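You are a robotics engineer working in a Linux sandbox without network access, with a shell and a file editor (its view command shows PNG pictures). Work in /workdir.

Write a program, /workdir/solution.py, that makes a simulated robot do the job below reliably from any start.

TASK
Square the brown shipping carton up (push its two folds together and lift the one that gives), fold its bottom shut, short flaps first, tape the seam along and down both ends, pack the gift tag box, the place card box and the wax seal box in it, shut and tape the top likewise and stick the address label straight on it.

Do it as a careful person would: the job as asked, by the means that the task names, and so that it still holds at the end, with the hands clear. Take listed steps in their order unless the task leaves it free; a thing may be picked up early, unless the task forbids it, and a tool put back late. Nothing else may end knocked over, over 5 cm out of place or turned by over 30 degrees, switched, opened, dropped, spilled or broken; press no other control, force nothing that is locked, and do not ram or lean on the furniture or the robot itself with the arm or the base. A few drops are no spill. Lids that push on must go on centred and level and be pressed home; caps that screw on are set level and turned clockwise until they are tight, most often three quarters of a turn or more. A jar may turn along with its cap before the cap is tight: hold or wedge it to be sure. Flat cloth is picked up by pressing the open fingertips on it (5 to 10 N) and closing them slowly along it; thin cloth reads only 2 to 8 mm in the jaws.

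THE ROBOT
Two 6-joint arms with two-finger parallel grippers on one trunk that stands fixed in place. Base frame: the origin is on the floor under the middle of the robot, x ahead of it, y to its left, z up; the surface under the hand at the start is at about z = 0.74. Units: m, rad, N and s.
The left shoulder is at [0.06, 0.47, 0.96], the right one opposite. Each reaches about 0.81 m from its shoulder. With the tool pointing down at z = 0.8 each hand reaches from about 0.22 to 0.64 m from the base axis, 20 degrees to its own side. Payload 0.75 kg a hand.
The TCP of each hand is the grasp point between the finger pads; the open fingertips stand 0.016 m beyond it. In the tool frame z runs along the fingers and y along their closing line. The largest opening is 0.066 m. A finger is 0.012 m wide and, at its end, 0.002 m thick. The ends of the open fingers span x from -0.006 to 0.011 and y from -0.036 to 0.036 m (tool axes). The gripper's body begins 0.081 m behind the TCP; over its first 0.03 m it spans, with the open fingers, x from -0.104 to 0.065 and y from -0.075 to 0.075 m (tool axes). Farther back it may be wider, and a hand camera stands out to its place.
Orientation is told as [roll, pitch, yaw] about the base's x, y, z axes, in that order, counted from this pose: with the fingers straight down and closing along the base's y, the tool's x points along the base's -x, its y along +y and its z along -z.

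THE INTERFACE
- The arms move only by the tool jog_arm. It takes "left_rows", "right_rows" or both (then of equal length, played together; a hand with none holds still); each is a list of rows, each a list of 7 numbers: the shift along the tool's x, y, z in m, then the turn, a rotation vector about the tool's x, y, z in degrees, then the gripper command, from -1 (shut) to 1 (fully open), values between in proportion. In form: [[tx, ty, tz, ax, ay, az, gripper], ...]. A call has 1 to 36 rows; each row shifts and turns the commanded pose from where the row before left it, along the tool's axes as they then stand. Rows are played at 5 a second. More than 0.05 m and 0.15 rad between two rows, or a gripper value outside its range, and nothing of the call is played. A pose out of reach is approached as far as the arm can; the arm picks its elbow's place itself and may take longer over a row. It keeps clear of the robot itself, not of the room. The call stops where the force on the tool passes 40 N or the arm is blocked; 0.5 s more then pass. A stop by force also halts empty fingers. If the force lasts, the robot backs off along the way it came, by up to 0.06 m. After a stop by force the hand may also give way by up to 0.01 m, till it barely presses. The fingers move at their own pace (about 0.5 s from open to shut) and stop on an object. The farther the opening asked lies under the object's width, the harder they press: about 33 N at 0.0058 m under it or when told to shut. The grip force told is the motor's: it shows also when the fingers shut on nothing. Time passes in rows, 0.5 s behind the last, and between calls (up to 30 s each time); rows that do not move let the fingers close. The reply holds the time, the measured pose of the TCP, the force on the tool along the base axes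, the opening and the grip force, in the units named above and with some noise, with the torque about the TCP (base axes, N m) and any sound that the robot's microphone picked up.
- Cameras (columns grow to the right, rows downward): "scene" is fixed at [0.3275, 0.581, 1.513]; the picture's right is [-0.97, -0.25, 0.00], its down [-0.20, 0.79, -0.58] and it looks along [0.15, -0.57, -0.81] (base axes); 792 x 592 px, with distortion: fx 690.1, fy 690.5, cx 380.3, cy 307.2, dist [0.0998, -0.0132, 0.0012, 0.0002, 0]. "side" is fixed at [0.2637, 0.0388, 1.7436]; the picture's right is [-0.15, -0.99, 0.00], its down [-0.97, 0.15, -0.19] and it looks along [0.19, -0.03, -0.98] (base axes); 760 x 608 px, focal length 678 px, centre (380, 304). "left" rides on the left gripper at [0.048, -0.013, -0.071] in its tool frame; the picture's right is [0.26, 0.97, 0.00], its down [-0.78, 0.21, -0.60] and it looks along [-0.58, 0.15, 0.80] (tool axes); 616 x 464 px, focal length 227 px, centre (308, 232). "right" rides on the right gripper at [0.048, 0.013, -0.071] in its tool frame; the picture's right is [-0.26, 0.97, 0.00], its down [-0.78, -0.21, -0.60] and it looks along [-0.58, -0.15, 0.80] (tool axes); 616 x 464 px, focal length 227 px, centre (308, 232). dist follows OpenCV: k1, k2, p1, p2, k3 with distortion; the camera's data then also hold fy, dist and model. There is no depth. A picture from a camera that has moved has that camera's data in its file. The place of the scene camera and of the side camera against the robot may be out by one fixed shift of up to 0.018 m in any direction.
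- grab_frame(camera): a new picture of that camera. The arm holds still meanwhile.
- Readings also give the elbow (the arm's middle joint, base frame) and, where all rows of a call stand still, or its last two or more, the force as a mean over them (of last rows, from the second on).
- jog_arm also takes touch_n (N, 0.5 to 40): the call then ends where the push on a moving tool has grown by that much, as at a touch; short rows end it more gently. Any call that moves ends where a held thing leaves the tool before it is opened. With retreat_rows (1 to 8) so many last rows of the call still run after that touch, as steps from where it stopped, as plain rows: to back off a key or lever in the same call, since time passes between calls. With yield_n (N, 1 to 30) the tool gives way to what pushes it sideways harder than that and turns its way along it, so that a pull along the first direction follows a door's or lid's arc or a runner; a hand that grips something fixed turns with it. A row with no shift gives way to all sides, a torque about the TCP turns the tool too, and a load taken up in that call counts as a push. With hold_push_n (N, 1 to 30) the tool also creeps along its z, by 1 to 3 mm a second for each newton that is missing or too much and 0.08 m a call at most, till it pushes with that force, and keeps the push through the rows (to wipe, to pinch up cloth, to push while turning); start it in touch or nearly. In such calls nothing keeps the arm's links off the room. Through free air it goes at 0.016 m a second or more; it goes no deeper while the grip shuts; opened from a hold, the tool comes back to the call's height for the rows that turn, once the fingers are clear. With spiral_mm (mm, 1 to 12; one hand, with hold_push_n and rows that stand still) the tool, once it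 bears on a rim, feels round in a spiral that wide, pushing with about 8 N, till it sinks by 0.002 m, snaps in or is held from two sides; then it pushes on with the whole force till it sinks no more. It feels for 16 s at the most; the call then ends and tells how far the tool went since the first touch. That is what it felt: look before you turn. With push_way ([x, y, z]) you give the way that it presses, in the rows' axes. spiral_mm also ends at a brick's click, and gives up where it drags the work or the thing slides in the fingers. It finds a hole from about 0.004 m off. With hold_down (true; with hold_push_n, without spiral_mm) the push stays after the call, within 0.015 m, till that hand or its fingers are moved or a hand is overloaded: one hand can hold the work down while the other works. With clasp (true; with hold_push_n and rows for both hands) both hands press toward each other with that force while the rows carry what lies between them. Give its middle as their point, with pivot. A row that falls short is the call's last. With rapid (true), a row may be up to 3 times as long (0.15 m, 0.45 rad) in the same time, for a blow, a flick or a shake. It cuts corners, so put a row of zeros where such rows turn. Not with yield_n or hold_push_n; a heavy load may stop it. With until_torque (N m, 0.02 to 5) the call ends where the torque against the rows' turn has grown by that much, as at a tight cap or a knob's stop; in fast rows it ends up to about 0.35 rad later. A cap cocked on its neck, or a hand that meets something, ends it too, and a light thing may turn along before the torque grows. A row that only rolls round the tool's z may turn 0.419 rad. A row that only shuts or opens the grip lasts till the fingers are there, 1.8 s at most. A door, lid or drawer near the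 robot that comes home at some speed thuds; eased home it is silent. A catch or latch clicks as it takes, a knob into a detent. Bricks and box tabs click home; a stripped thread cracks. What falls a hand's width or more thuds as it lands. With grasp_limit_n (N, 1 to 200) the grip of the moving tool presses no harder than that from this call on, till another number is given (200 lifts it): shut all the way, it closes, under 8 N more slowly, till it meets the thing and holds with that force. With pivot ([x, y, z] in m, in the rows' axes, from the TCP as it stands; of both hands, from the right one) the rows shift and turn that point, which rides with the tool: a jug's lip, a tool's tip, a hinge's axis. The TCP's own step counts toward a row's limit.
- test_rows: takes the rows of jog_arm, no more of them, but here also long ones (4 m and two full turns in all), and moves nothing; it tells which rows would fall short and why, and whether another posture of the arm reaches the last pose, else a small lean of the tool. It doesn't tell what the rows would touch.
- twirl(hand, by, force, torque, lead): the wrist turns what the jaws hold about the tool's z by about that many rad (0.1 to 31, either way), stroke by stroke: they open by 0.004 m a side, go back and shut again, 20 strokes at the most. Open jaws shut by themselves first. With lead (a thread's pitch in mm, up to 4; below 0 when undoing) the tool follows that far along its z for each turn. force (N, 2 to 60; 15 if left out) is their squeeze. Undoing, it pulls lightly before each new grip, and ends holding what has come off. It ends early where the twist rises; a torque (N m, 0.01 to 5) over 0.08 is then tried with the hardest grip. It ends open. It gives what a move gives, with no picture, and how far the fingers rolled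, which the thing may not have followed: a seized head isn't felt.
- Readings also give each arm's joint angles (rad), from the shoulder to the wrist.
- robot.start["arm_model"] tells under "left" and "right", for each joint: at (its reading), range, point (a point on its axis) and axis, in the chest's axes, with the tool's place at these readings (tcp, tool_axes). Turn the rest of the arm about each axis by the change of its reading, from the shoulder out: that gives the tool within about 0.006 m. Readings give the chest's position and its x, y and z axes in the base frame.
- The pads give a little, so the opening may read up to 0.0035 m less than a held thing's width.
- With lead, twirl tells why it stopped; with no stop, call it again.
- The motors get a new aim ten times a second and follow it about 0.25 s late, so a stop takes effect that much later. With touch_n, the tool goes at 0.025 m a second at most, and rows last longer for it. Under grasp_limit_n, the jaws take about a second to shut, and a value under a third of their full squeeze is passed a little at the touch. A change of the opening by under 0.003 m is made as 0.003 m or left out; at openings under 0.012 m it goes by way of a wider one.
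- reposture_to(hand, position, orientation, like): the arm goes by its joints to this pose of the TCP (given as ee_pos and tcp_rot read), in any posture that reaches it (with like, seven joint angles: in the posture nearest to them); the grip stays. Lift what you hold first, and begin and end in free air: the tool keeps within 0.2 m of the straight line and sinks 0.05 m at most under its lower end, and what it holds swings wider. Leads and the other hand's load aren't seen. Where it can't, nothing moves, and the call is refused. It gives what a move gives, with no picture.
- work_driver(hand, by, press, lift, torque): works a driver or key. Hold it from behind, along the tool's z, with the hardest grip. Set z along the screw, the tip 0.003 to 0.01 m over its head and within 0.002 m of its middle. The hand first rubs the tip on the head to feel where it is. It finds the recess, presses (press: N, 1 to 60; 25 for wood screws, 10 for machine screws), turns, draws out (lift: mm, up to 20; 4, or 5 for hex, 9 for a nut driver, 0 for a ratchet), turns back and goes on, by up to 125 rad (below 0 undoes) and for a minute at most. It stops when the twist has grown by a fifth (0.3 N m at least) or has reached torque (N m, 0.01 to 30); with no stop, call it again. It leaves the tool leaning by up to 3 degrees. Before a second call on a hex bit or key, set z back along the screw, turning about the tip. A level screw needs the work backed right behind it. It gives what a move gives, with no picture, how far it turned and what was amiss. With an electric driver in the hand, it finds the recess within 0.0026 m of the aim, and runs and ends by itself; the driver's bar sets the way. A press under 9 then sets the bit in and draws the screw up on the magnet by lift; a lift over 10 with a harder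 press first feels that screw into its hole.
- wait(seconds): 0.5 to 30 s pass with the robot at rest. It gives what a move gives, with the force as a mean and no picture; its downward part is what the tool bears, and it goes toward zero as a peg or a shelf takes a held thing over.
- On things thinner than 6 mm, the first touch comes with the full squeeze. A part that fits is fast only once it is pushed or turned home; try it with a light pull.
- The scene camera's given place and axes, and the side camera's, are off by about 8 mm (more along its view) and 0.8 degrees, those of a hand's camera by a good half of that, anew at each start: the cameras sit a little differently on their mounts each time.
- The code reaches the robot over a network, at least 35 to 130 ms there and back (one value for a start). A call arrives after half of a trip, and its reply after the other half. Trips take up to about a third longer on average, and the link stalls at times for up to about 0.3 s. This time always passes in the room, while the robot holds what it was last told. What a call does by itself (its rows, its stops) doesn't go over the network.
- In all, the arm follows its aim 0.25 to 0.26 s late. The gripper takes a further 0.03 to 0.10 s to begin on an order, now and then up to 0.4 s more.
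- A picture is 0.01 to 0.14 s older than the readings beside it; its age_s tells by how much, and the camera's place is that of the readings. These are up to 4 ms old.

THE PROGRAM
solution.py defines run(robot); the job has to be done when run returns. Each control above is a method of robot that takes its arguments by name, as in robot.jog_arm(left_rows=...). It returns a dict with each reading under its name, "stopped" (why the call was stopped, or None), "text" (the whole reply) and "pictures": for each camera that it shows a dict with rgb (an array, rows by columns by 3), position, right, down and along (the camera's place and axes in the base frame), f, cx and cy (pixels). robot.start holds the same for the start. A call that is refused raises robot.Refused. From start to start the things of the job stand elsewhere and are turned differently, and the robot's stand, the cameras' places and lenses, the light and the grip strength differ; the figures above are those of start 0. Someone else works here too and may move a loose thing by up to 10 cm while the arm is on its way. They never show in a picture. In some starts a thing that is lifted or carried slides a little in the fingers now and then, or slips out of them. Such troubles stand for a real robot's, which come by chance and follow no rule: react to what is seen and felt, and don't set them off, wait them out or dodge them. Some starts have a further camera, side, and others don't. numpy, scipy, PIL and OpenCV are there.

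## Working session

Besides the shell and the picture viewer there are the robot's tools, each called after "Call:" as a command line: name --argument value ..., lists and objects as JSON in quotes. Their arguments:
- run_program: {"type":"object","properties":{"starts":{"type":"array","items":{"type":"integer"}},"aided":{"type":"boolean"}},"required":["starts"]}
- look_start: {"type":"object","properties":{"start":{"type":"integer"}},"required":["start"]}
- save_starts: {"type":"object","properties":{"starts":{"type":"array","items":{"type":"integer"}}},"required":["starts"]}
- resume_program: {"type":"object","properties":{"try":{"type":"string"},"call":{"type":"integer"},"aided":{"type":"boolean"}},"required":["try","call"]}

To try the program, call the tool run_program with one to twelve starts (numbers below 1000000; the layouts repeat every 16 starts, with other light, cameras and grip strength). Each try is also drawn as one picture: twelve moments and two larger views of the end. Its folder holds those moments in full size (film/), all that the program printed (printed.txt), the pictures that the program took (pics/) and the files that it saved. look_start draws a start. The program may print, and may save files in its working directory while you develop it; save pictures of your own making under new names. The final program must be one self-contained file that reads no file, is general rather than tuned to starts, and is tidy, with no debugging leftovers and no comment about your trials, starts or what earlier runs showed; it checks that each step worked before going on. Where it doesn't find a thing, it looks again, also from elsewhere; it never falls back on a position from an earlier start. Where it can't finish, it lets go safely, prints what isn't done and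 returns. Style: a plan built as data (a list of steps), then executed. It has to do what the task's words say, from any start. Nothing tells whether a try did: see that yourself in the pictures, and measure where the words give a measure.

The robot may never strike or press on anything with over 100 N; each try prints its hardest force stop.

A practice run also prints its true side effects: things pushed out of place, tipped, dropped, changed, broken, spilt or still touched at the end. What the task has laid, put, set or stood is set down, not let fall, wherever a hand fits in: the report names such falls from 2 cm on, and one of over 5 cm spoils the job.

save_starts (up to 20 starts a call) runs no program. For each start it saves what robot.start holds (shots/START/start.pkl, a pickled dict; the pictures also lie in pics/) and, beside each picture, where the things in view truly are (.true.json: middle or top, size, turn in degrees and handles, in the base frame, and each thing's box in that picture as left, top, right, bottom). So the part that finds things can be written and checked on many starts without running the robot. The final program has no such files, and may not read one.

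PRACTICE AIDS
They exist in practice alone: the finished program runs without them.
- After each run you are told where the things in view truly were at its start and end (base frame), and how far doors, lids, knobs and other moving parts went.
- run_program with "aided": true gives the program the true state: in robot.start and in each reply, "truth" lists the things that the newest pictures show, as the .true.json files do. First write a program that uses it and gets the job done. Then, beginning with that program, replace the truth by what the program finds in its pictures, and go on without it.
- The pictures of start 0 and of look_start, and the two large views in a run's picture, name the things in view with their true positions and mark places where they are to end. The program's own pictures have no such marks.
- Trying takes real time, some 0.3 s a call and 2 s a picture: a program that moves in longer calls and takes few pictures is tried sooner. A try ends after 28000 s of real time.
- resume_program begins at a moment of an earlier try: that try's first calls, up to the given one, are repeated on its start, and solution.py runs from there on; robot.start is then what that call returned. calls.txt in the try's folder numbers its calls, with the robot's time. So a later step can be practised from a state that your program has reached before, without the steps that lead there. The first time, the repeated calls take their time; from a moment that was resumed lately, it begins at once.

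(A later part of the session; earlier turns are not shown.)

```bash
cd /workdir && cat src/d_models.py src/e_shapes.py
```

```text
# ---------------------------------------------------------------- colours

def is_card(f):
    return (f[..., 1] < -0.05) & (f[..., 1] > -0.33) & (f[..., 2] > 0.08) & (f[..., 2] - f[..., 1] > 0.2)


def is_tape(f):
    return (f[..., 2] > 0.42) & (f[..., 1] < -0.12) & (f[..., 2] > -1.25 * f[..., 1])


def is_carton(f):
    return is_card(f) | is_tape(f)


def is_red(f):
    return (f[..., 1] < -0.33) & (f[..., 2] < -0.4 * f[..., 1]) & (f[..., 2] > -0.08)


def is_amber(f):
    return (f[..., 1] < -0.15) & (f[..., 2] > 0.28) & (f[..., 2] > -1.1 * f[..., 1])


def is_dark(f):
    return (f[..., 0] < -0.45) & (np.abs(f[..., 1]) < 0.13) & (f[..., 2] < 0.08) & (f[..., 2] > -0.3)


def is_white(f):
    return (f[..., 0] > -0.3) & (np.abs(f[..., 1]) < 0.1) & (np.abs(f[..., 2]) < 0.12)


def tint(f, hue):
    """How strongly a colour shows that hue: about 1 on it, 0 on grey and on other hues."""
    along, across = f[..., 1:] @ hue / (hue @ hue), f[..., 1:] @ (hue[::-1] * (1, -1)) / (hue @ hue)
    return np.maximum(0, along - 2 * np.maximum(0, np.abs(across) - 0.12 * along))


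def red_edge(inner, outer):
    return is_red(inner) & ~is_red(outer)


def amber_edge(inner, outer):
    return is_amber(inner) & (outer[..., 2] - outer[..., 1] < 0.6 * (inner[..., 2] - inner[..., 1]))


def card_edge(inner, outer):
    return is_carton(inner) & ((outer[..., 2] - outer[..., 1] < 0.16) | ((outer[..., 1] < -0.36) & ~is_tape(outer)))


def dark_edge(inner, outer):
    return is_dark(inner) & ((outer[..., 0] - inner[..., 0] > 0.4) | (np.abs(outer[..., 1]) > 0.2))


def white_edge(inner, outer):
    return is_white(inner) & ((inner[..., 0] - outer[..., 0] > 0.35) | (norm(outer[..., 1:] - inner[..., 1:], axis=-1) > 0.15))


# ---------------------------------------------------------------- fitting models to pictures

CORNERS = np.array([[x, y, z] for x in (-1, 1) for y in (-1, 1) for z in (-1, 1)], float)
NEAR, WIDE = (0.01, 0.005, 0.003), (0.02, 0.01, 0.005, 0.003)       # how far edges are sought, round by round


def span(x, y, z):
    """The block, a pose and half sizes, between so much and so much on each axis."""
    low, high = np.array([x, y, z], float).T
    return Pose((low + high) / 2), (high - low) / 2


def placed(pose, blocks):
    return [(pose @ p, half) for p, half in blocks]


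def corners(blocks):
    return [pose(CORNERS * half) for pose, half in blocks]


def surface(blocks, step):
    """Points spread over the middle planes of flat blocks."""
    def spread(half):
        return np.linspace(-half + 0.003, half - 0.003, max(2, round(2 * half / step)))

    return np.vstack([pose(table_grid(spread(half[0]), spread(half[1]), 0).reshape(-1, 3)) for pose, half in blocks])


def drum(radius, *heights):
    """The corners of a disc or a cylinder about the z axis."""
    return np.array([radius * heading(a) + z * EZ for z in heights for a in np.arange(0, 2 * np.pi, np.pi / 16)])


def level(x):
    """The frame on the table at x[:2], turned by x[2]."""
    return Pose(vec(x[0], x[1], TABLE), rot(x[2] * EZ))


def outline(view, solids, step):
    """Points on the outline that convex solids show together. Each lies between two of their corners, counted through
    all solids: returns these, how far between them, and the place and the outward normal in the picture."""
    mask, ends, parts, first = view.hidden.copy(), [np.zeros((0, 2), int)], [np.zeros(0)], 0
    for solid in solids:
        if view.depth(solid).min() > 0.005:
            hull = view.cover(solid, mask)
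            hull = np.r_[hull, hull[0]]
            way = np.r_[0, np.cumsum(norm(np.diff(solid[hull], axis=0), axis=1))]
            edge, part = np.divmod(np.interp(np.arange(step / 2, way[-1], step), way, np.arange(len(hull))), 1)
            ends.append(first + np.column_stack([hull[edge.astype(int)], hull[edge.astype(int) + 1]]))
            parts.append(part)
        first += len(solid)
    ends, parts, points = np.vstack(ends), np.concatenate(parts)[:, None], np.vstack(solids)
    a, b = points[ends[:, 0]], points[ends[:, 1]]
    uv = view.project(a + parts * (b - a))
    along = view.project(a + (parts + 0.01) * (b - a)) - uv
    n = along[:, ::-1] * (1, -1) / (norm(along, axis=1, keepdims=True) + 1e-12)
    free = view.inside(uv, 4) & (view.sample(uv + 2 * n, mask) + view.sample(uv + 4 * n, mask) + view.sample(uv - 3 * n, view.hidden) == 0)
    return ends[free], parts[free], uv[free], n[free]


def edge_marks(view, uv, n, reach, gate):
    """Which of these edge points are found in the picture, and where. gate(inner, outer) tells an edge by its colours."""
    d, f, seen = view.profile(uv, n, reach + 2.5, view.stack)
    seen &= view.sample(uv[:, None] + d[None, :, None] * n[:, None], view.hidden) == 0
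    good = gate(f[:, :-10, :3], f[:, 10:, :3]) & seen[:, :-10] & seen[:, 10:]
    slope = norm(f[:, 6:-4, 3:] - f[:, 4:-6, 3:], axis=-1)
    off, height = peak(d[5:-5], slope * good / (1 + (d[5:-5] / (1.5 * reach)) ** 2))
    return height > 4, uv + off[:, None] * n


def fit_outline(views, model, x0, spread, reaches, step):
    """Fits model(x), a list of (gate, convex solids), to the views. Returns x and the share of its outline that was found."""
    x, spread, marks = np.array(x0, float), np.asarray(spread) + 1e-6, []

    def misses(x):
        points = [np.vstack(solids) for _, solids in model(x)]
        return np.concatenate([((view.project(points[k][ends[:, 0]] * (1 - parts) + points[k][ends[:, 1]] * parts) - uv) * n).sum(1) / px
                               for view, k, ends, parts, uv, n, px in marks])

    for reach in reaches:
        marks, offered = [], 8
        for k, (gate, solids) in enumerate(model(x)):
            for view in views:
                ends, parts, uv, n = outline(view, solids, step)
                if len(ends):
                    px = float(np.clip(round(reach * view.f[0] / np.median(view.depth(np.vstack(solids)[ends[:, 0]]))), 2, 30))
                    found, uv = edge_marks(view, uv, n, px, gate)
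                    marks.append((view, k, ends[found], parts[found], uv[found], n[found], max(0.6, px / 5)))
                    offered += len(ends)
        if sum(len(mark[2]) for mark in marks) < 8:
            return np.array(x0, float), 0.0
        x = x0 + least_squares(lambda y: np.r_[0.6 * soften(misses(x0 + y * spread)), y], (x - x0) / spread, max_nfev=15).x * spread
    return x, np.sum(np.abs(misses(x)) < 1.5) / offered


def agreement(views, test, points):
    """For each point, the mean over the views of: 1 where its colour passes the test, 0 where it is unseen, else -0.3."""
    total = 0
    for view in views:
        if test not in view.maps:
            view.maps[test] = cv2.GaussianBlur(np.float32((1.3 * test(view.stack[..., :3]) - 0.3) * (view.hidden == 0)), (0, 0), 1.5)
        uv = view.project(points)
        total = total + view.sample(uv, view.maps[test]) * view.inside(uv) * (view.depth(points) > 0.02)
    return total / len(views)


def coverage(views, test, solids):
    """By how many square metres the colours that pass the test outweigh the others where the solids show."""
    total = 0.0
    for view in views:
        shown = view.behind(solids).hidden > view.hidden
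        total += (2.0 * test(view.stack[shown][:, :3]) - 1).sum() * (view.depth(np.vstack(solids)).mean() / view.f[0]) ** 2
    return total


def search(views, patches, places, yaws):
    """For each yaw, the score and the place and yaw near it at which patches, [(colour test, points)], fall best on their colours."""
    def best(places, yaw):
        scores = np.mean([agreement(views, test, places[:, None] + points @ rot(yaw * EZ).T).mean(1) for test, points in patches], 0)
        return scores.max(), np.r_[places[scores.argmax(), :2], yaw]

    for score, x in sorted((best(places, yaw) for yaw in yaws), key=lambda found: -found[0])[:6]:
        for size in (1, 0.5, 0.25):
            shifts = np.arange(-2, 3) * 0.008 * size
            near = table_grid(x[0] + shifts, x[1] + shifts, TABLE).reshape(-1, 3)
            score, x = max((best(near, x[2] + k * rad(6) * size) for k in (0, -1, 1)), key=lambda found: found[0])
        yield score, x


def find(views, guesses, places):
    """Looks for a thing, in any of the guessed states, at these places. Returns the best fit and its support."""
    found = [(score, guess.at(x)) for guess in guesses for score, x in search(views, guess.patches(), places, guess.yaws)]
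    return max((thing.fitted(views, WIDE) for _, thing in sorted(found, key=lambda f: -f[0])[:6]), key=lambda fit: fit[1])


# ---------------------------------------------------------------- the carton

LENGTH, WIDTH, HEIGHT, CARD, FLAP = 0.21, 0.15, 0.091, 0.0035, 0.076
END, SQUARE = LENGTH / 2 + CARD, np.pi / 2


def carton_blocks(pose, shear, flaps):
    """The carton's walls and flaps. Its frame lies in the middle of the first wall's inner face: x toward the second
    wall, y along the creases, z into the carton. shear is 90 degrees when square; flaps[end][wall] is 0 for a flap in
    line with its wall and 90 degrees for a shut one."""
    side = WIDTH * vec(np.cos(shear), 0, np.sin(shear))
    creases = [-LENGTH / 2 * EX, LENGTH / 2 * EX, LENGTH / 2 * EX + side, -LENGTH / 2 * EX + side]
    blocks = []
    for k in range(4):
        a, b = creases[k], creases[(k + 1) % 4]
        x = unit(b - a)
        z = vec(-x[2], 0, x[0])
        wall = pose @ Pose((a + b) / 2 - CARD / 2 * z, np.column_stack([x, EY, z]))
        wide, high = (LENGTH / 2, HEIGHT / 2) if k % 2 == 0 else (WIDTH / 2, HEIGHT / 2 - 0.004)
        blocks.append((wall, vec(wide, high, CARD / 2)))
        for end, sign in enumerate((-1, 1)):
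            flap = wall @ Pose(sign * high * EY, rot(sign * flaps[end][k] * EX)) @ Pose(sign * FLAP / 2 * EY)
            blocks.append((flap, vec(wide - (0.002 if k % 2 == 0 else 0.005), FLAP / 2, CARD / 2)))
    return blocks


class Carton:
    """Where and how the carton is. It is "lying" on a long wall, "upturned" on its top flaps, "tipped" on a long wall
    with its bottom shut, or "upright". x holds its place, the heading of its length, its shear and the angles of the four
    flaps that are toward the robot or up: lower or near, right, upper or far, and left."""
    name, yaws = "carton", rad(np.arange(-130, -29, 20))

    def __init__(self, stance, x):
        self.stance, self.x = stance, np.r_[x, np.zeros(8 - len(x))]
        self.shear, self.flaps = self.x[3], self.x[4:]
        self.level = level(self.x)                      # on the table, under the lower wall's or the carton's middle
        self.u, self.w = self.level.R[:, 0], self.level.R[:, 1]
        rim = HEIGHT + (FLAP if stance == "upturned" else CARD / 2)
        self.top = self.level.p + (rim + CARD / 2) * EZ
        if stance in ("lying", "tipped"):
            self.pose = self.level + CARD * EZ
        else:
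            half = WIDTH / 2 * vec(np.cos(self.shear), np.sin(self.shear), 0)
            self.pose = self.level @ Pose((rim - HEIGHT / 2) * EZ - half, rot(-SQUARE * EX))

    def at(self, x):
        return Carton(self.stance, np.r_[x[:3], self.x[3:]])

    def sheared(self, degrees):
        return Carton(self.stance, np.r_[self.x[:3], rad(degrees), self.flaps])

    def folded(self, *degrees):
        return Carton(self.stance, np.r_[self.x[:4], rad(degrees)])

    def blocks(self):
        return carton_blocks(self.pose, self.shear, [self.flaps, [SQUARE * (self.stance in ("tipped", "upright"))] * 4])

    def patches(self):
        return [(is_carton, self.level.inv()(surface(self.blocks(), 0.04)))]

    def feet(self):
        """The points on its near side that have to be over the table."""
        return self.level([(k * 0.07, {"lying": -0.125, "tipped": -0.09}.get(self.stance, -0.06), 0) for k in (-1, 1)])

    def hinge(self, k):
        """Standing: the frame in the middle of a flap's crease, with x into the carton and z up."""
        wall, half = self.blocks()[3 * k]
        return Pose(wall(-half[1] * EY), aim(EZ, wall.R[:, 2]))

    def fitted(self, views, reaches=NEAR):
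        """The carton near this one whose outline fits the views best, and how much of its outline was found."""
        loose = np.where(self.flaps > rad(80), 0.01, np.where(self.flaps > rad(20), 0.2, 0.06))
        x, support = fit_outline(views, lambda x: [(card_edge, corners(Carton(self.stance, x).blocks()))], self.x,
                                 np.r_[0.01, 0.01, 0.1, 0.1 if self.shear > rad(8) else 0.02, loose], reaches, 0.008)
        return Carton(self.stance, x), support


# ---------------------------------------------------------------- the other things

class Kind:
    """A rigid thing's parts with the gates of their edges, its patches of colour, its blocks, how high its frame lies and
    how surely so, the yaws at which it is sought, its width in the fingers and its mass."""

    def __init__(self, parts=(), patches=(), blocks=(), height=0.0, loose=0.001, yaws=range(0, 360, 20), width=0.0, mass=0.0):
        self.parts, self.patches, self.blocks, self.height, self.loose = parts, patches, list(blocks), height, loose
        self.yaws, self.width, self.mass = rad(yaws), width, mass


def box_kind(size, hue):
    def is_tinted(f):
        return tint(f, vec(*hue)) > 0.4

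    def tinted_edge(inner, outer):
        return tint(inner, vec(*hue)) > 0.2 + 1.5 * tint(outer, vec(*hue))

    block = (Pose(), vec(*size) / 2)
    filling = np.vstack([surface([(Pose(z * EZ), block[1] - 0.003)], 0.012) for z in (-0.008, 0.008)])
    return Kind([(tinted_edge, corners([block]))], [(is_tinted, filling)], [block], size[2] / 2 + 0.005, 0.004,
                range(0, 180, 30), size[0] - 0.002, 0.05)


# The gun's frame lies in the middle of its roll, with x toward its nose, y away from its roller and z up as it lies.
ROLLER, ROLLER_RADIUS = vec(0.104, -0.06, 0), 0.0125
HANDLE = span((-0.186, -0.059), (-0.0375, -0.0178), (-0.0135, 0.0135))
GUN = Kind([(red_edge, [drum(0.038, 0.0255)]), (red_edge, corners([HANDLE])), (amber_edge, [drum(0.0538, -0.0255, 0.0255)])],
           [(is_red, drum(0.022, 0.0255)[::4]), (is_red, surface([HANDLE], 0.016))],
           [(Pose(R=rot(rad(a) * EZ)), vec(0.05, 0.021, 0.029)) for a in range(0, 180, 45)]
           + [HANDLE, (Pose((0.025, -0.032, 0), rot(rad(-7.3) * EZ)), vec(0.08, 0.02, 0.029)), (Pose(ROLLER), vec(0.012, 0.012, 0.029))],
           0.029, width=0.021, mass=0.4)

# The feeder's frame lies on the table, with y from the label's free end toward the feeder's back.
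HOUSING, SHEET = span((-0.0595, 0.0595), (-0.049, 0.058), (0, 0.074)), span((-0.025, 0.025), (-0.083, -0.007), (0.0754, 0.0756))
FEEDER = Kind([(dark_edge, corners([HOUSING])), (white_edge, corners([SHEET]))],
              [(is_dark, np.array([(x, y, 0.074) for x in (-0.042, 0, 0.042) for y in (-0.03, 0.008, 0.04) if x or y > 0])),
               (is_white, surface([span((-0.018, 0.018), (-0.046, -0.012), (0.0755, 0.0755))], 0.012))], [HOUSING, SHEET])
NOTHING = Kind()
BOXES = ("gift tag box", "place card box", "wax seal box")
KINDS = {"tape gun": GUN, "label feeder": FEEDER, "board": Kind(blocks=[span((-0.11, 0.11), (-0.11, 0.11), (0, 0.008))]),
         "label": Kind([(white_edge, corners([(Pose(), SHEET[1])]))]),
         "gift tag box": box_kind((0.05, 0.085, 0.032), (-0.25, -0.13)), "place card box": box_kind((0.054, 0.1, 0.03), (0.35, -0.41)),
         "wax seal box": box_kind((0.045, 0.06, 0.036), (0.45, 0.5))}


class Thing:
    """A thing of a kind at a pose."""

    def __init__(self, name, pose=Pose()):
        self.name, self.pose, self.yaws = name, pose, KINDS[name].yaws
        self.x = np.r_[pose.p[:2], np.arctan2(pose.R[1, 0], pose.R[0, 0])]
        self.level = level(self.x)

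    def at(self, x):
        return Thing(self.name, level(x) + KINDS[self.name].height * EZ)

    def blocks(self):
        return placed(self.pose, KINDS[self.name].blocks)

    def patches(self):
        return [(test, points + KINDS[self.name].height * EZ) for test, points in KINDS[self.name].patches]

    def fitted(self, views, reaches=NEAR, spread=None, pivot=np.zeros(3)):
        """The thing near this one whose outline fits the views best, and how much of its outline was found."""
        def moved(x):
            return self.pose @ Pose(x[:3] + pivot, rot(x[3:])) @ Pose(-pivot)

        kind = KINDS[self.name]
        x, support = fit_outline(views, lambda x: [(gate, [moved(x)(solid) for solid in solids]) for gate, solids in kind.parts],
                                 np.zeros(6), (0.01, 0.01, kind.loose, 0, 0, 0.2) if spread is None else spread, reaches, 0.005)
        return Thing(self.name, moved(x)), support
# ---------------------------------------------------------------- the shapes of the arms

def hand_blocks(opening):
    fingers = [span(x, sorted((k * opening / 2, k * (opening / 2 + thick))), z) for k in (-1, 1) for x, thick, z in (
        ((-0.002, 0.009), 0.003, (0.008, 0.016)), ((-0.007, 0.014), 0.009, (-0.006, 0.008)),
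        ((-0.015, 0.021), 0.017, (-0.026, -0.006)), ((-0.027, 0.033), 0.028, (-0.07, -0.026)))]
    return fingers + [span((-0.03, 0.045), (-0.075, 0.075), (-0.1, -0.07)), span((0.035, 0.062), (-0.025, 0.025), (-0.09, -0.068)),
                      span((-0.105, -0.03), (-0.022, 0.022), (-0.14, -0.095)), span((-0.035, 0.035), (-0.04, 0.04), (-0.225, -0.1))]


def hand_points():
    """Points on the outside of the hand. The fingers taper, so only the rear corners of their blocks count."""
    solids = corners(hand_blocks(0.02))
    return np.vstack([TIP] + [solid[::2] for solid in solids[:8]] + solids[8:] + [(a[::2] + a[1::2]) / 2 for a in solids[8:]])


def arm_blocks(arm, q):
    """The hand with what it holds, the forearm and the upper arm at these joint readings."""
    points, axes, tcp = chain(arm.hand, q + arm.error[:6])
    links = [(Pose((a + b) / 2, aim(b - a, axes[1])), vec(0.032, 0.03, norm(b - a) / 2)) for a, b in (points[2:4], points[1:3])]
    return placed(Pose(arm.error[6:9]), placed(tcp, hand_blocks(0.034 + 0.032 * arm.grip) + arm.held) + links)


def clearance(some, others):
    """A lower bound on the distance between two lists of blocks; below 0 where they overlap."""
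    (pa, Ra, ha), (pb, Rb, hb) = ((np.array([p.p for p, _ in blocks]), np.array([p.R.T for p, _ in blocks]),
                                   np.array([half for _, half in blocks])) for blocks in (some, others))
    Ra, Rb = np.broadcast_arrays(Ra[:, None], Rb[None])
    crossed = np.cross(Ra[:, :, :, None], Rb[:, :, None]).reshape(*Ra.shape[:2], 9, 3)
    length = norm(crossed, axis=-1, keepdims=True)
    axes = np.concatenate([Ra, Rb, np.where(length > 1e-3, crossed / (length + 1e-12), EZ)], 2)
    reach = ((np.abs(axes @ Ra.swapaxes(2, 3)) * ha[:, None, None]).sum(-1)
             + (np.abs(axes @ Rb.swapaxes(2, 3)) * hb[None, :, None]).sum(-1))
    return (np.abs((axes * (pb[None] - pa[:, None])[:, :, None]).sum(-1)) - reach).max(-1).min()
```

```bash
cd /workdir && cat src/f_cell.py src/g_site.py
```

```text
# ---------------------------------------------------------------- getting about

SEEN, SURE = 0.42, 0.68                                 # shares of an outline that show a thing, and that leave no doubt


def slant(toward, degrees):
    """The direction that leans so far from straight down."""
    return np.asarray(toward) * np.sin(rad(degrees)) - EZ * np.cos(rad(degrees))


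def outward(arm, point):
    """The level direction from an arm's shoulder to a point."""
    return unit((point - shoulder(arm.hand)) * (1, 1, 0))


def pressing(point, normal, R, finger=0.0):
    """The pose in which the shut fingertips, or the one so far along y, just touch a face at that point."""
    return tips_at(point + normal * (np.abs(normal @ R)[:2] @ (0.005, 0.0015 if finger else 0.003)) - finger * R[:, 1], R)


def backed(pose, by):
    """The pose drawn back along the fingers."""
    return pose + -by * pose.R[:, 2]


def eased(path):
    """The poses without their pushes."""
    return [pose.pushing(np.zeros(3)) for pose in path]


def joint_route(start, end, first, last):
    """A route of the joints on which the arm is raised so far at first and at last. Rows can't take the wrist through its
    straight pose, so the middle leg is a hop over that, or else has no length."""
    a, b = start - first * np.eye(6)[1], end - last * np.eye(6)[1]
    crossing = a[4] * b[4] < 0
    middle, hop = a + (a[4] / (a[4] - b[4]) if crossing else 0.5) * (b - a), 0.15 * crossing * np.sign(a[4]) * np.eye(6)[4]
    return [start, a, middle + hop, middle - hop, b, end]


class Way:
    """Of several paths of poses for an arm, the one that it follows with the most ease, and its posture at the start."""

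    def __init__(self, arm, paths, obstacles=(), enough=0.3):
        self.arm, self.path, self.q, self.ease, self.choice = arm, None, None, -np.inf, None
        for k, path in enumerate(paths):
            for q in arm.postures(path[0], arm.aim):
                track = arm.trace(path, q)
                if track is None:
                    continue
                ease = min(enough, *arm.ease(np.array(track))) - 0.003 * np.abs(q - arm.aim).sum() - 0.04 * k / len(paths)
                if obstacles and ease > self.ease:
                    ease += 20 * min(0, *(clearance(arm_blocks(arm, q), obstacles) - 0.008 for q in track))
                if ease > self.ease:
                    self.path, self.q, self.ease, self.choice = path, q, ease, k


class Cell(Rig):
    """The rig, and what is known of the things on the table."""

    def __init__(self, robot):
        super().__init__(robot)
        self.things, self.doubted = {}, set()

    @property
    def carton(self):
        return self.things["carton"]

    @property
    def edge(self):
        """Where the table begins, a little before the mat."""
        return self.mat[0] - 0.235

    @property
    def table(self):
        return [span((self.edge - 0.02, 1), (-1, 1), (0.5, TABLE))]

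    def obstacles(self, *but):
        """The blocks of the robot's body, the leaflet behind the mat and the things that lie about, but for those named."""
        x, y, _ = self.mat
        but += (self.left.carried, self.right.carried)
        body = placed(Pose((self.left.error[6:9] + self.right.error[6:9]) / 2), [span((-0.2, 0.18), (-0.6, 0.6), (0.5, 0.83))])
        blocks = body + [span((x + 0.245, x + 0.5), (y - 0.25, y + 0.25), (0.7, 1.0))]
        return blocks + [block for name, thing in self.things.items() if name not in but for block in thing.blocks()]

    def travel(self, goals):
        """Goes through free air to joint readings ({arm: q}), with the arms raised on the way as far as is needed."""
        fixed = self.obstacles() + self.table

        def room(qs):
            left, right = (arm_blocks(arm, qs.get(arm, arm.aim)) for arm in (self.left, self.right))
            moving = (left if self.left in goals else []) + (right if self.right in goals else [])
            return min(clearance(moving, fixed), clearance(left, right))

        def least_room(routes):
            return min(room({arm: route[k] + (route[k + 1] - route[k]) * t for arm, route in routes.items()})
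                       for k, count in enumerate((3, 6, 1, 6, 3)) for t in (np.arange(count) + 0.5) / count)

        need, tried = min(0.03, room({}), room(goals)) - 0.003, []
        for raised in ((0, 0), (0, 0.2), (0.2, 0), (0.2, 0.2), (0.2, 0.45), (0.45, 0.2), (0.45, 0.45), (0.7, 0.7)):
            routes = {arm: joint_route(arm.aim, q, *raised) for arm, q in goals.items()}
            tried.append((least_room(routes), routes))
            if tried[-1][0] >= need:
                break
        least, routes = max(tried, key=lambda t: t[0])
        if least < min(0, need) - 0.01:
            raise Trouble("there is no clear way for the arms")
        hopping = [arm for arm, route in routes.items() if route[2][4] != route[3][4]]
        if hopping:
            self.swing({arm: route[1:3] for arm, route in routes.items()})
        for arm in hopping:
            self.sync(arm, routes[arm][3])
        self.swing({arm: route[4:] if hopping else [route[1], route[2], route[4], route[5]] for arm, route in routes.items()})

    def begin(self, *ways):
        """Takes the arms to the start of their ways and on to the second pose, where they settle."""
        if any(way.path is None for way in ways):
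            raise Trouble("the work is out of reach")
        self.travel({way.arm: way.q for way in ways})
        self.move({way.arm: way.path[1] for way in ways})
        self.settle(*(way.arm for way in ways))

    def approach(self, name, *ways):
        """Begins the ways to a thing, looks at it once more, and shifts them to where it is now."""
        known = self.things[name]
        self.begin(*ways)
        thing, support = self.spot(self.views(), [known])
        distance, turn = known.level.gap(thing.level)
        if support >= SEEN:
            self.things[name] = thing
        if support < SEEN or distance > 0.015 or turn > 0.15:
            self.move({way.arm: way.path[0] for way in ways})
            raise Trouble(f"the {name} is not where it was")
        for way in ways:
            way.path = [(thing.level @ known.level.inv() @ pose).pushing(pose.push) for pose in way.path]

    def watch(self, middle, spread=0.0, back=0.25):
        """Takes the hands, clear over everything, to where their cameras see a place, or one to either side of it."""
        goals = {}
        for arm in self.arms.values():
            place, foot = middle + arm.side * spread * EY, shoulder(arm.hand) * (1, 1, 0)
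            toward = outward(arm, place)
            out = (place - foot) @ toward - back
            height = TABLE + (0.39 if arm.carried else 0.31)
            pose = tips_at(foot + np.clip(out, 0.24, 0.42) * toward + height * EZ, aim(slant(toward, 24), -toward))
            goals[arm] = arm.postures(pose, vec(0, 0, 0, 0, 1.3, 0))[0] if out < 0.55 else parked(arm)
        self.travel(goals)
        for arm in goals:
            if arm.adrift:
                self.sync(arm, arm.aim)

    def views(self, *names):
        """New pictures, of all cameras if none is named, in which the arms are marked."""
        solids = corners([(pose, half + 0.003) for arm in self.arms.values() for pose, half in arm_blocks(arm, arm.q)])
        views = [self.look(name) for name in names or (*self.fixed, *SIDE)]
        for view in views:
            view.hide(solids)
        return views

    def screened(self, views, thing):
        """The views with the things marked that stand between their cameras and this one."""
        others = [other for name, other in self.things.items() if name not in (thing.name, "board", self.left.carried, self.right.carried)]
        return [view.behind([solid for other in others if norm(other.x[:2] - view.pose.p[:2]) < norm(thing.x[:2] - view.pose.p[:2])
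                             for solid in corners(other.blocks())]) for view in views]

    def spot(self, views, guesses, within=0.13):
        """The best fit of a thing in any of the guessed states, where it was or within that distance, and its support.
        Between states whose outlines fit alike, the colours inside them decide."""
        if guesses[0].name in self.things:
            views = self.screened(views, guesses[0])
        fits = [guess.fitted(views, WIDE) for guess in guesses]
        alike = [fit for fit in fits if fit[1] >= max(support for _, support in fits) - 0.08]
        best = max(alike, key=lambda fit: coverage(views, is_carton, corners(fit[0].blocks()))) if alike[1:] else alike[0]
        if best[1] < SURE:
            x, y = guesses[0].x[:2]
            places = table_grid(np.arange(max(x - within, self.edge), min(x + within, self.mat[0] + 0.3), 0.02),
                                np.arange(max(y - within, -0.72), min(y + within, 0.72), 0.02), TABLE).reshape(-1, 3)
            best = max(best, find(views, guesses, places), key=lambda fit: fit[1])
        return best

    def locate(self, *guesses, views=None):
        """Finds a thing in one of the guessed states, looking from several places if need be."""
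        name, place, best = guesses[0].name, guesses[0].level.p, (None, 0)
        for lookout in [None] * bool(views) + [(place,), (self.mat, 0.0, 0.45), (self.mat, 0.3), (place, 0.0, 0.12)]:
            if lookout:
                self.watch(*lookout)
                views = self.views()
            best = max(best, self.spot(views, guesses, 1.0), key=lambda fit: fit[1])
            if best[1] >= SEEN + 0.1:
                break
        if best[1] < SEEN:
            raise Trouble(f"the {name} is not to be seen")
        self.things[name] = best[0]
        self.doubted.discard(name)
        return best[0]

    def known(self, name, *states):
        """A thing as it was last seen. After any trouble it is looked for anew, also in these other states."""
        return self.locate(self.things[name], *states) if name in self.doubted else self.things[name]

    def pinch(self, *arms):
        for arm in arms:
            arm.grip, arm.pinching = -1.0, True
        self.stay(arms, 3)

    def release(self, arms, opening):
        for arm in arms:
            arm.grip, arm.pinching = grip_for(opening), False
            self.carry(arm, None)
        self.stay(arms, 3, grasp_limit_n=200)

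    def carry(self, arm, name, hold=Pose()):
        """Notes that an arm holds a thing, or nothing; hold is the pose of the TCP in the thing's frame."""
        kind = KINDS.get(name, NOTHING)
        arm.carried, arm.hold, arm.held = name, hold, placed(hold.inv(), kind.blocks)
        arm.load, arm.point = (kind.mass, hold.inv().p), hold.inv()(ROLLER) if kind is GUN else TIP

    def check_hold(self, arm):
        """Looks how the thing that an arm carries lies in its fingers."""
        name, arm.held, closing = arm.carried, [], np.abs(arm.hold.R[:, 1])
        spread = np.r_[0.006 - 0.0045 * closing, 0.012 + 0.07 * closing]
        thing, support = Thing(name, arm.pose @ arm.hold.inv()).fitted(self.views(), WIDE, spread)
        self.carry(arm, name, thing.pose.inv() @ arm.pose if support >= SEEN else arm.hold)
        if abs(arm.opening - KINDS[name].width) > 0.008:
            raise Trouble(f"the {name} is not in the fingers as it should be")

    def recover(self):
        """After trouble: lets the carton go, notes what has been lost, and draws the hands back from the work."""
        self.doubted = set(self.things)
        for arm in self.arms.values():
            if arm.pinching or (arm.carried and arm.opening < KINDS[arm.carried].width - 0.01):
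                self.release([arm], 0.03)
            self.carry(arm, arm.carried, arm.hold)
            arm.push = np.zeros(3)
        for arm in sorted(self.arms.values(), key=lambda arm: not arm.carried):
            if self.things and clearance(arm_blocks(arm, arm.q), self.obstacles() + self.table) < 0.02:
                self.withdraw(arm)

    def withdraw(self, arm):
        """Draws a hand back along its fingers and up; where it can't go that way, the shoulder raises it."""
        back = backed(arm.pose, 0.04) + 0.005 * EZ
        for goal in (back, back + (0.07 * EZ - 0.02 * outward(arm, back.p))):
            for speed in (0.08, 0.04, 0.02):
                with suppress(Trouble):
                    self.move({arm: goal}, speed)
                    break
            else:
                self.glide({arm: [(arm.aim - 0.12 * np.eye(6)[1], np.zeros(3))]}, 0.05)


def survey(cell):
    """Finds all the things. The board lies under the boxes, turned as they are."""
    views = cell.views(*cell.fixed)
    cell.watch(cell.mat, 0.25)
    views += cell.views(*SIDE)
    for name in ("tape gun", "label feeder", *BOXES):
        cell.locate(Thing(name).at(np.r_[cell.mat[:2], 0]), views=views)
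    cell.locate(Carton("lying", np.r_[cell.mat[:2], -SQUARE, rad(2)]), views=views)
    boxes = np.array([cell.things[name].x for name in BOXES])
    cell.things["board"] = Thing("board").at(np.r_[boxes[:, :2].mean(0), np.angle(np.exp(4j * boxes[:, 2]).sum()) / 4])
# ---------------------------------------------------------------- where the carton should be

REACH = 0.585                                           # how far from the shoulder a wrist works well
DETOUR = 1.2                                            # what it costs to have the carton moved once more
FIELD_CORNER, FIELD_STEP = vec(0.1, -0.6, TABLE), 0.004


def lack(margin, wanted):
    """A cost that is 0 while a margin is as wide as wanted, and 1 when it is used up."""
    return np.maximum(0, 1 - margin / wanted) ** 2


def room_field(cell):
    """On a grid over the table: how far it is to the nearest thing other than the carton."""
    x, y, z = (low + np.arange(0, size, FIELD_STEP) for low, size in zip(FIELD_CORNER, (0.7, 1.2, 0.12)))
    field = np.inf
    for pose, half in cell.obstacles("carton"):
        beside = (np.abs((table_grid(x, y, TABLE) - pose.p) @ pose.R) - half)[..., :2].max(-1)
        field = np.minimum(field, np.maximum(beside[..., None], z - pose.p[2] - half[2]))
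    return field


def site_costs(cell, carton, sites, hands=(), blocks=()):
    """How badly each site (x, y, yaw) suits some work, which is told for the carton where it is: the carton has to be on
    the table, the hands ([(arm, pose)]) at ease, and all of them and the further blocks clear of the other things."""
    turns = Rotation.from_euler("z", sites[:, 2:] - carton.x[2]).as_matrix()

    def moved(points, which=slice(None)):
        return (np.reshape(points, (-1, 3)) - carton.x[:3] * (1, 1, 0)) @ turns[which].swapaxes(1, 2) + sites[which, None] * (1, 1, 0)

    cost = lack(moved(carton.feet())[..., 0].min(1) - cell.edge, 0.015)
    for arm in {arm for arm, _ in hands}:
        poses = [pose for other, pose in hands if other is arm]
        places, axes = moved([pose.p for pose in poses]) - arm.error[6:9], turns[:, None] @ [pose.R for pose in poses]
        cost += lack(REACH - norm(places - HAND * axes[..., 2] - shoulder(arm.hand), axis=-1).max(1), 0.02)
        cost += lack(arm.ease(solutions(arm.hand, places, axes) - arm.error[:6]).max(0).min(1) - 0.1, 0.12)
    blocks = [*carton.blocks(), *blocks]
    points = np.vstack([surface(blocks, 0.02), *corners(blocks), *(pose(hand_points()) for _, pose in hands)])
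    points, room, field = points[points[:, 2] < TABLE + 0.11], np.full(len(sites), -0.03), room_field(cell)
    for some in np.array_split(np.flatnonzero(cost < cost.min() + 5), 20):
        room[some] = map_coordinates(field, (moved(points, some) - FIELD_CORNER).T / FIELD_STEP, order=0, mode="nearest").min(0)
    return cost + lack(room, 0.02) + 2 * lack(room, 0.007)


def best_site(cell, carton, needs, wishes=()):
    """The carton at the best site, and how much better that is than where it is. The needs, and the wishes of later
    work, are functions that give the costs of sites."""
    axes = np.arange(cell.edge + 0.04, 0.6, 0.014), np.arange(-0.2, 0.26, 0.014), rad(np.arange(-105, -54, 5))
    sites = np.vstack([np.stack(np.meshgrid(*axes), -1).reshape(-1, 3), carton.x[:3]])
    costs = 2 * norm(sites[:, :2] - carton.x[:2], axis=1) + 0.5 * np.abs(wrap(sites[:, 2] - carton.x[2]))
    costs += sum(need(cell, carton, sites) for need in needs) + sum(np.minimum(DETOUR, wish(cell, carton, sites)) for wish in wishes)
    return carton.at(sites[costs.argmin()]), costs[-1] - costs.min()


def holding(*hands):
    """The need to keep these holds ((arm, pose)) on the carton."""
    return lambda cell, carton, sites: site_costs(cell, carton, sites, hands)


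def slide(cell, arms, carton, site, lead=0.0, speed=0.05):
    """The hands, as they hold the carton, take it over the table to a site."""
    distance, turn = carton.level.gap(site.level)
    steps = np.linspace(0, 1, int(max(distance / 0.02, turn / 0.1)) + 2)[1:]
    paths = {arm: [carton.level.toward(site.level, t) @ carton.level.inv() @ arm.goal for t in steps] for arm in arms}
    cell.move({arm: [pose.pushing(arm.push + lead * unit(path[-1].p - arm.goal.p)) for pose in path] for arm, path in paths.items()}, speed)
    cell.things["carton"] = site


def flap_holds(cell, carton):
    """For each hand that is to slide the open carton, the poses in which it may pinch a short flap by its free edge."""
    if carton.stance == "lying":
        up = carton.level.R @ vec(np.cos(carton.shear), 0, np.sin(carton.shear))
        point = carton.pose((-LENGTH / 2 - 0.001, 0.026 - HEIGHT / 2 - FLAP, 0.001)) + 0.105 * up
        return {cell.right: [tips_at(point, aim(carton.w * np.cos(rad(lean)) - up * np.sin(rad(lean)), roll * up))
                             for lean in (48, 38, 56) for roll in (-1, 1)]}
    flaps = {arm: carton.hinge(2 + arm.side) @ Pose(R=rot(carton.flaps[2 + arm.side] * EY)) for arm in (cell.left, cell.right)}
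    return {arm: [tips_at(flap((FLAP - 0.022) * EZ), aim(carton.w * np.sin(rad(lean)) - flap.R[:, 2] * np.cos(rad(lean)), roll * carton.w))
                  for lean, roll in ((20, -1), (20, 1), (32, -1), (5, -1), (-12, -1))] for arm, flap in flaps.items()}


def bring(cell, need, *wishes):
    """If the open carton is badly placed for some work, takes it by its short flaps and slides it to a better site."""
    carton = cell.carton
    if need(cell, carton, carton.x[None, :3])[0] < 0.6 * DETOUR:
        return carton
    holds = flap_holds(cell, carton)
    site, gain = best_site(cell, carton, [need, holding(*((arm, poses[0]) for arm, poses in holds.items()))], wishes)
    if gain < 0.6 * DETOUR:
        return carton
    ways, shift, arms = [], site.level @ carton.level.inv(), list(holds)
    for arm, poses in holds.items():
        arm.grip = grip_for(0.03)
        paths = [[backed(hold, 0.06) + 0.04 * EZ, backed(hold, 0.06), hold, shift @ hold, backed(shift @ hold, 0.05)] for hold in poses]
        ways.append(Way(arm, paths, cell.obstacles("carton") + cell.table))
    cell.approach("carton", *ways)
    cell.move({way.arm: way.path[2] for way in ways}, 0.06)
    cell.pinch(*arms)
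    slide(cell, arms, cell.carton, site, 1.5)
    cell.move({arm: eased([arm.goal]) for arm in arms})
    cell.release(arms, 0.025)
    cell.move({arm: backed(arm.goal, 0.06) for arm in arms}, 0.1)
    return cell.locate(cell.carton)
```

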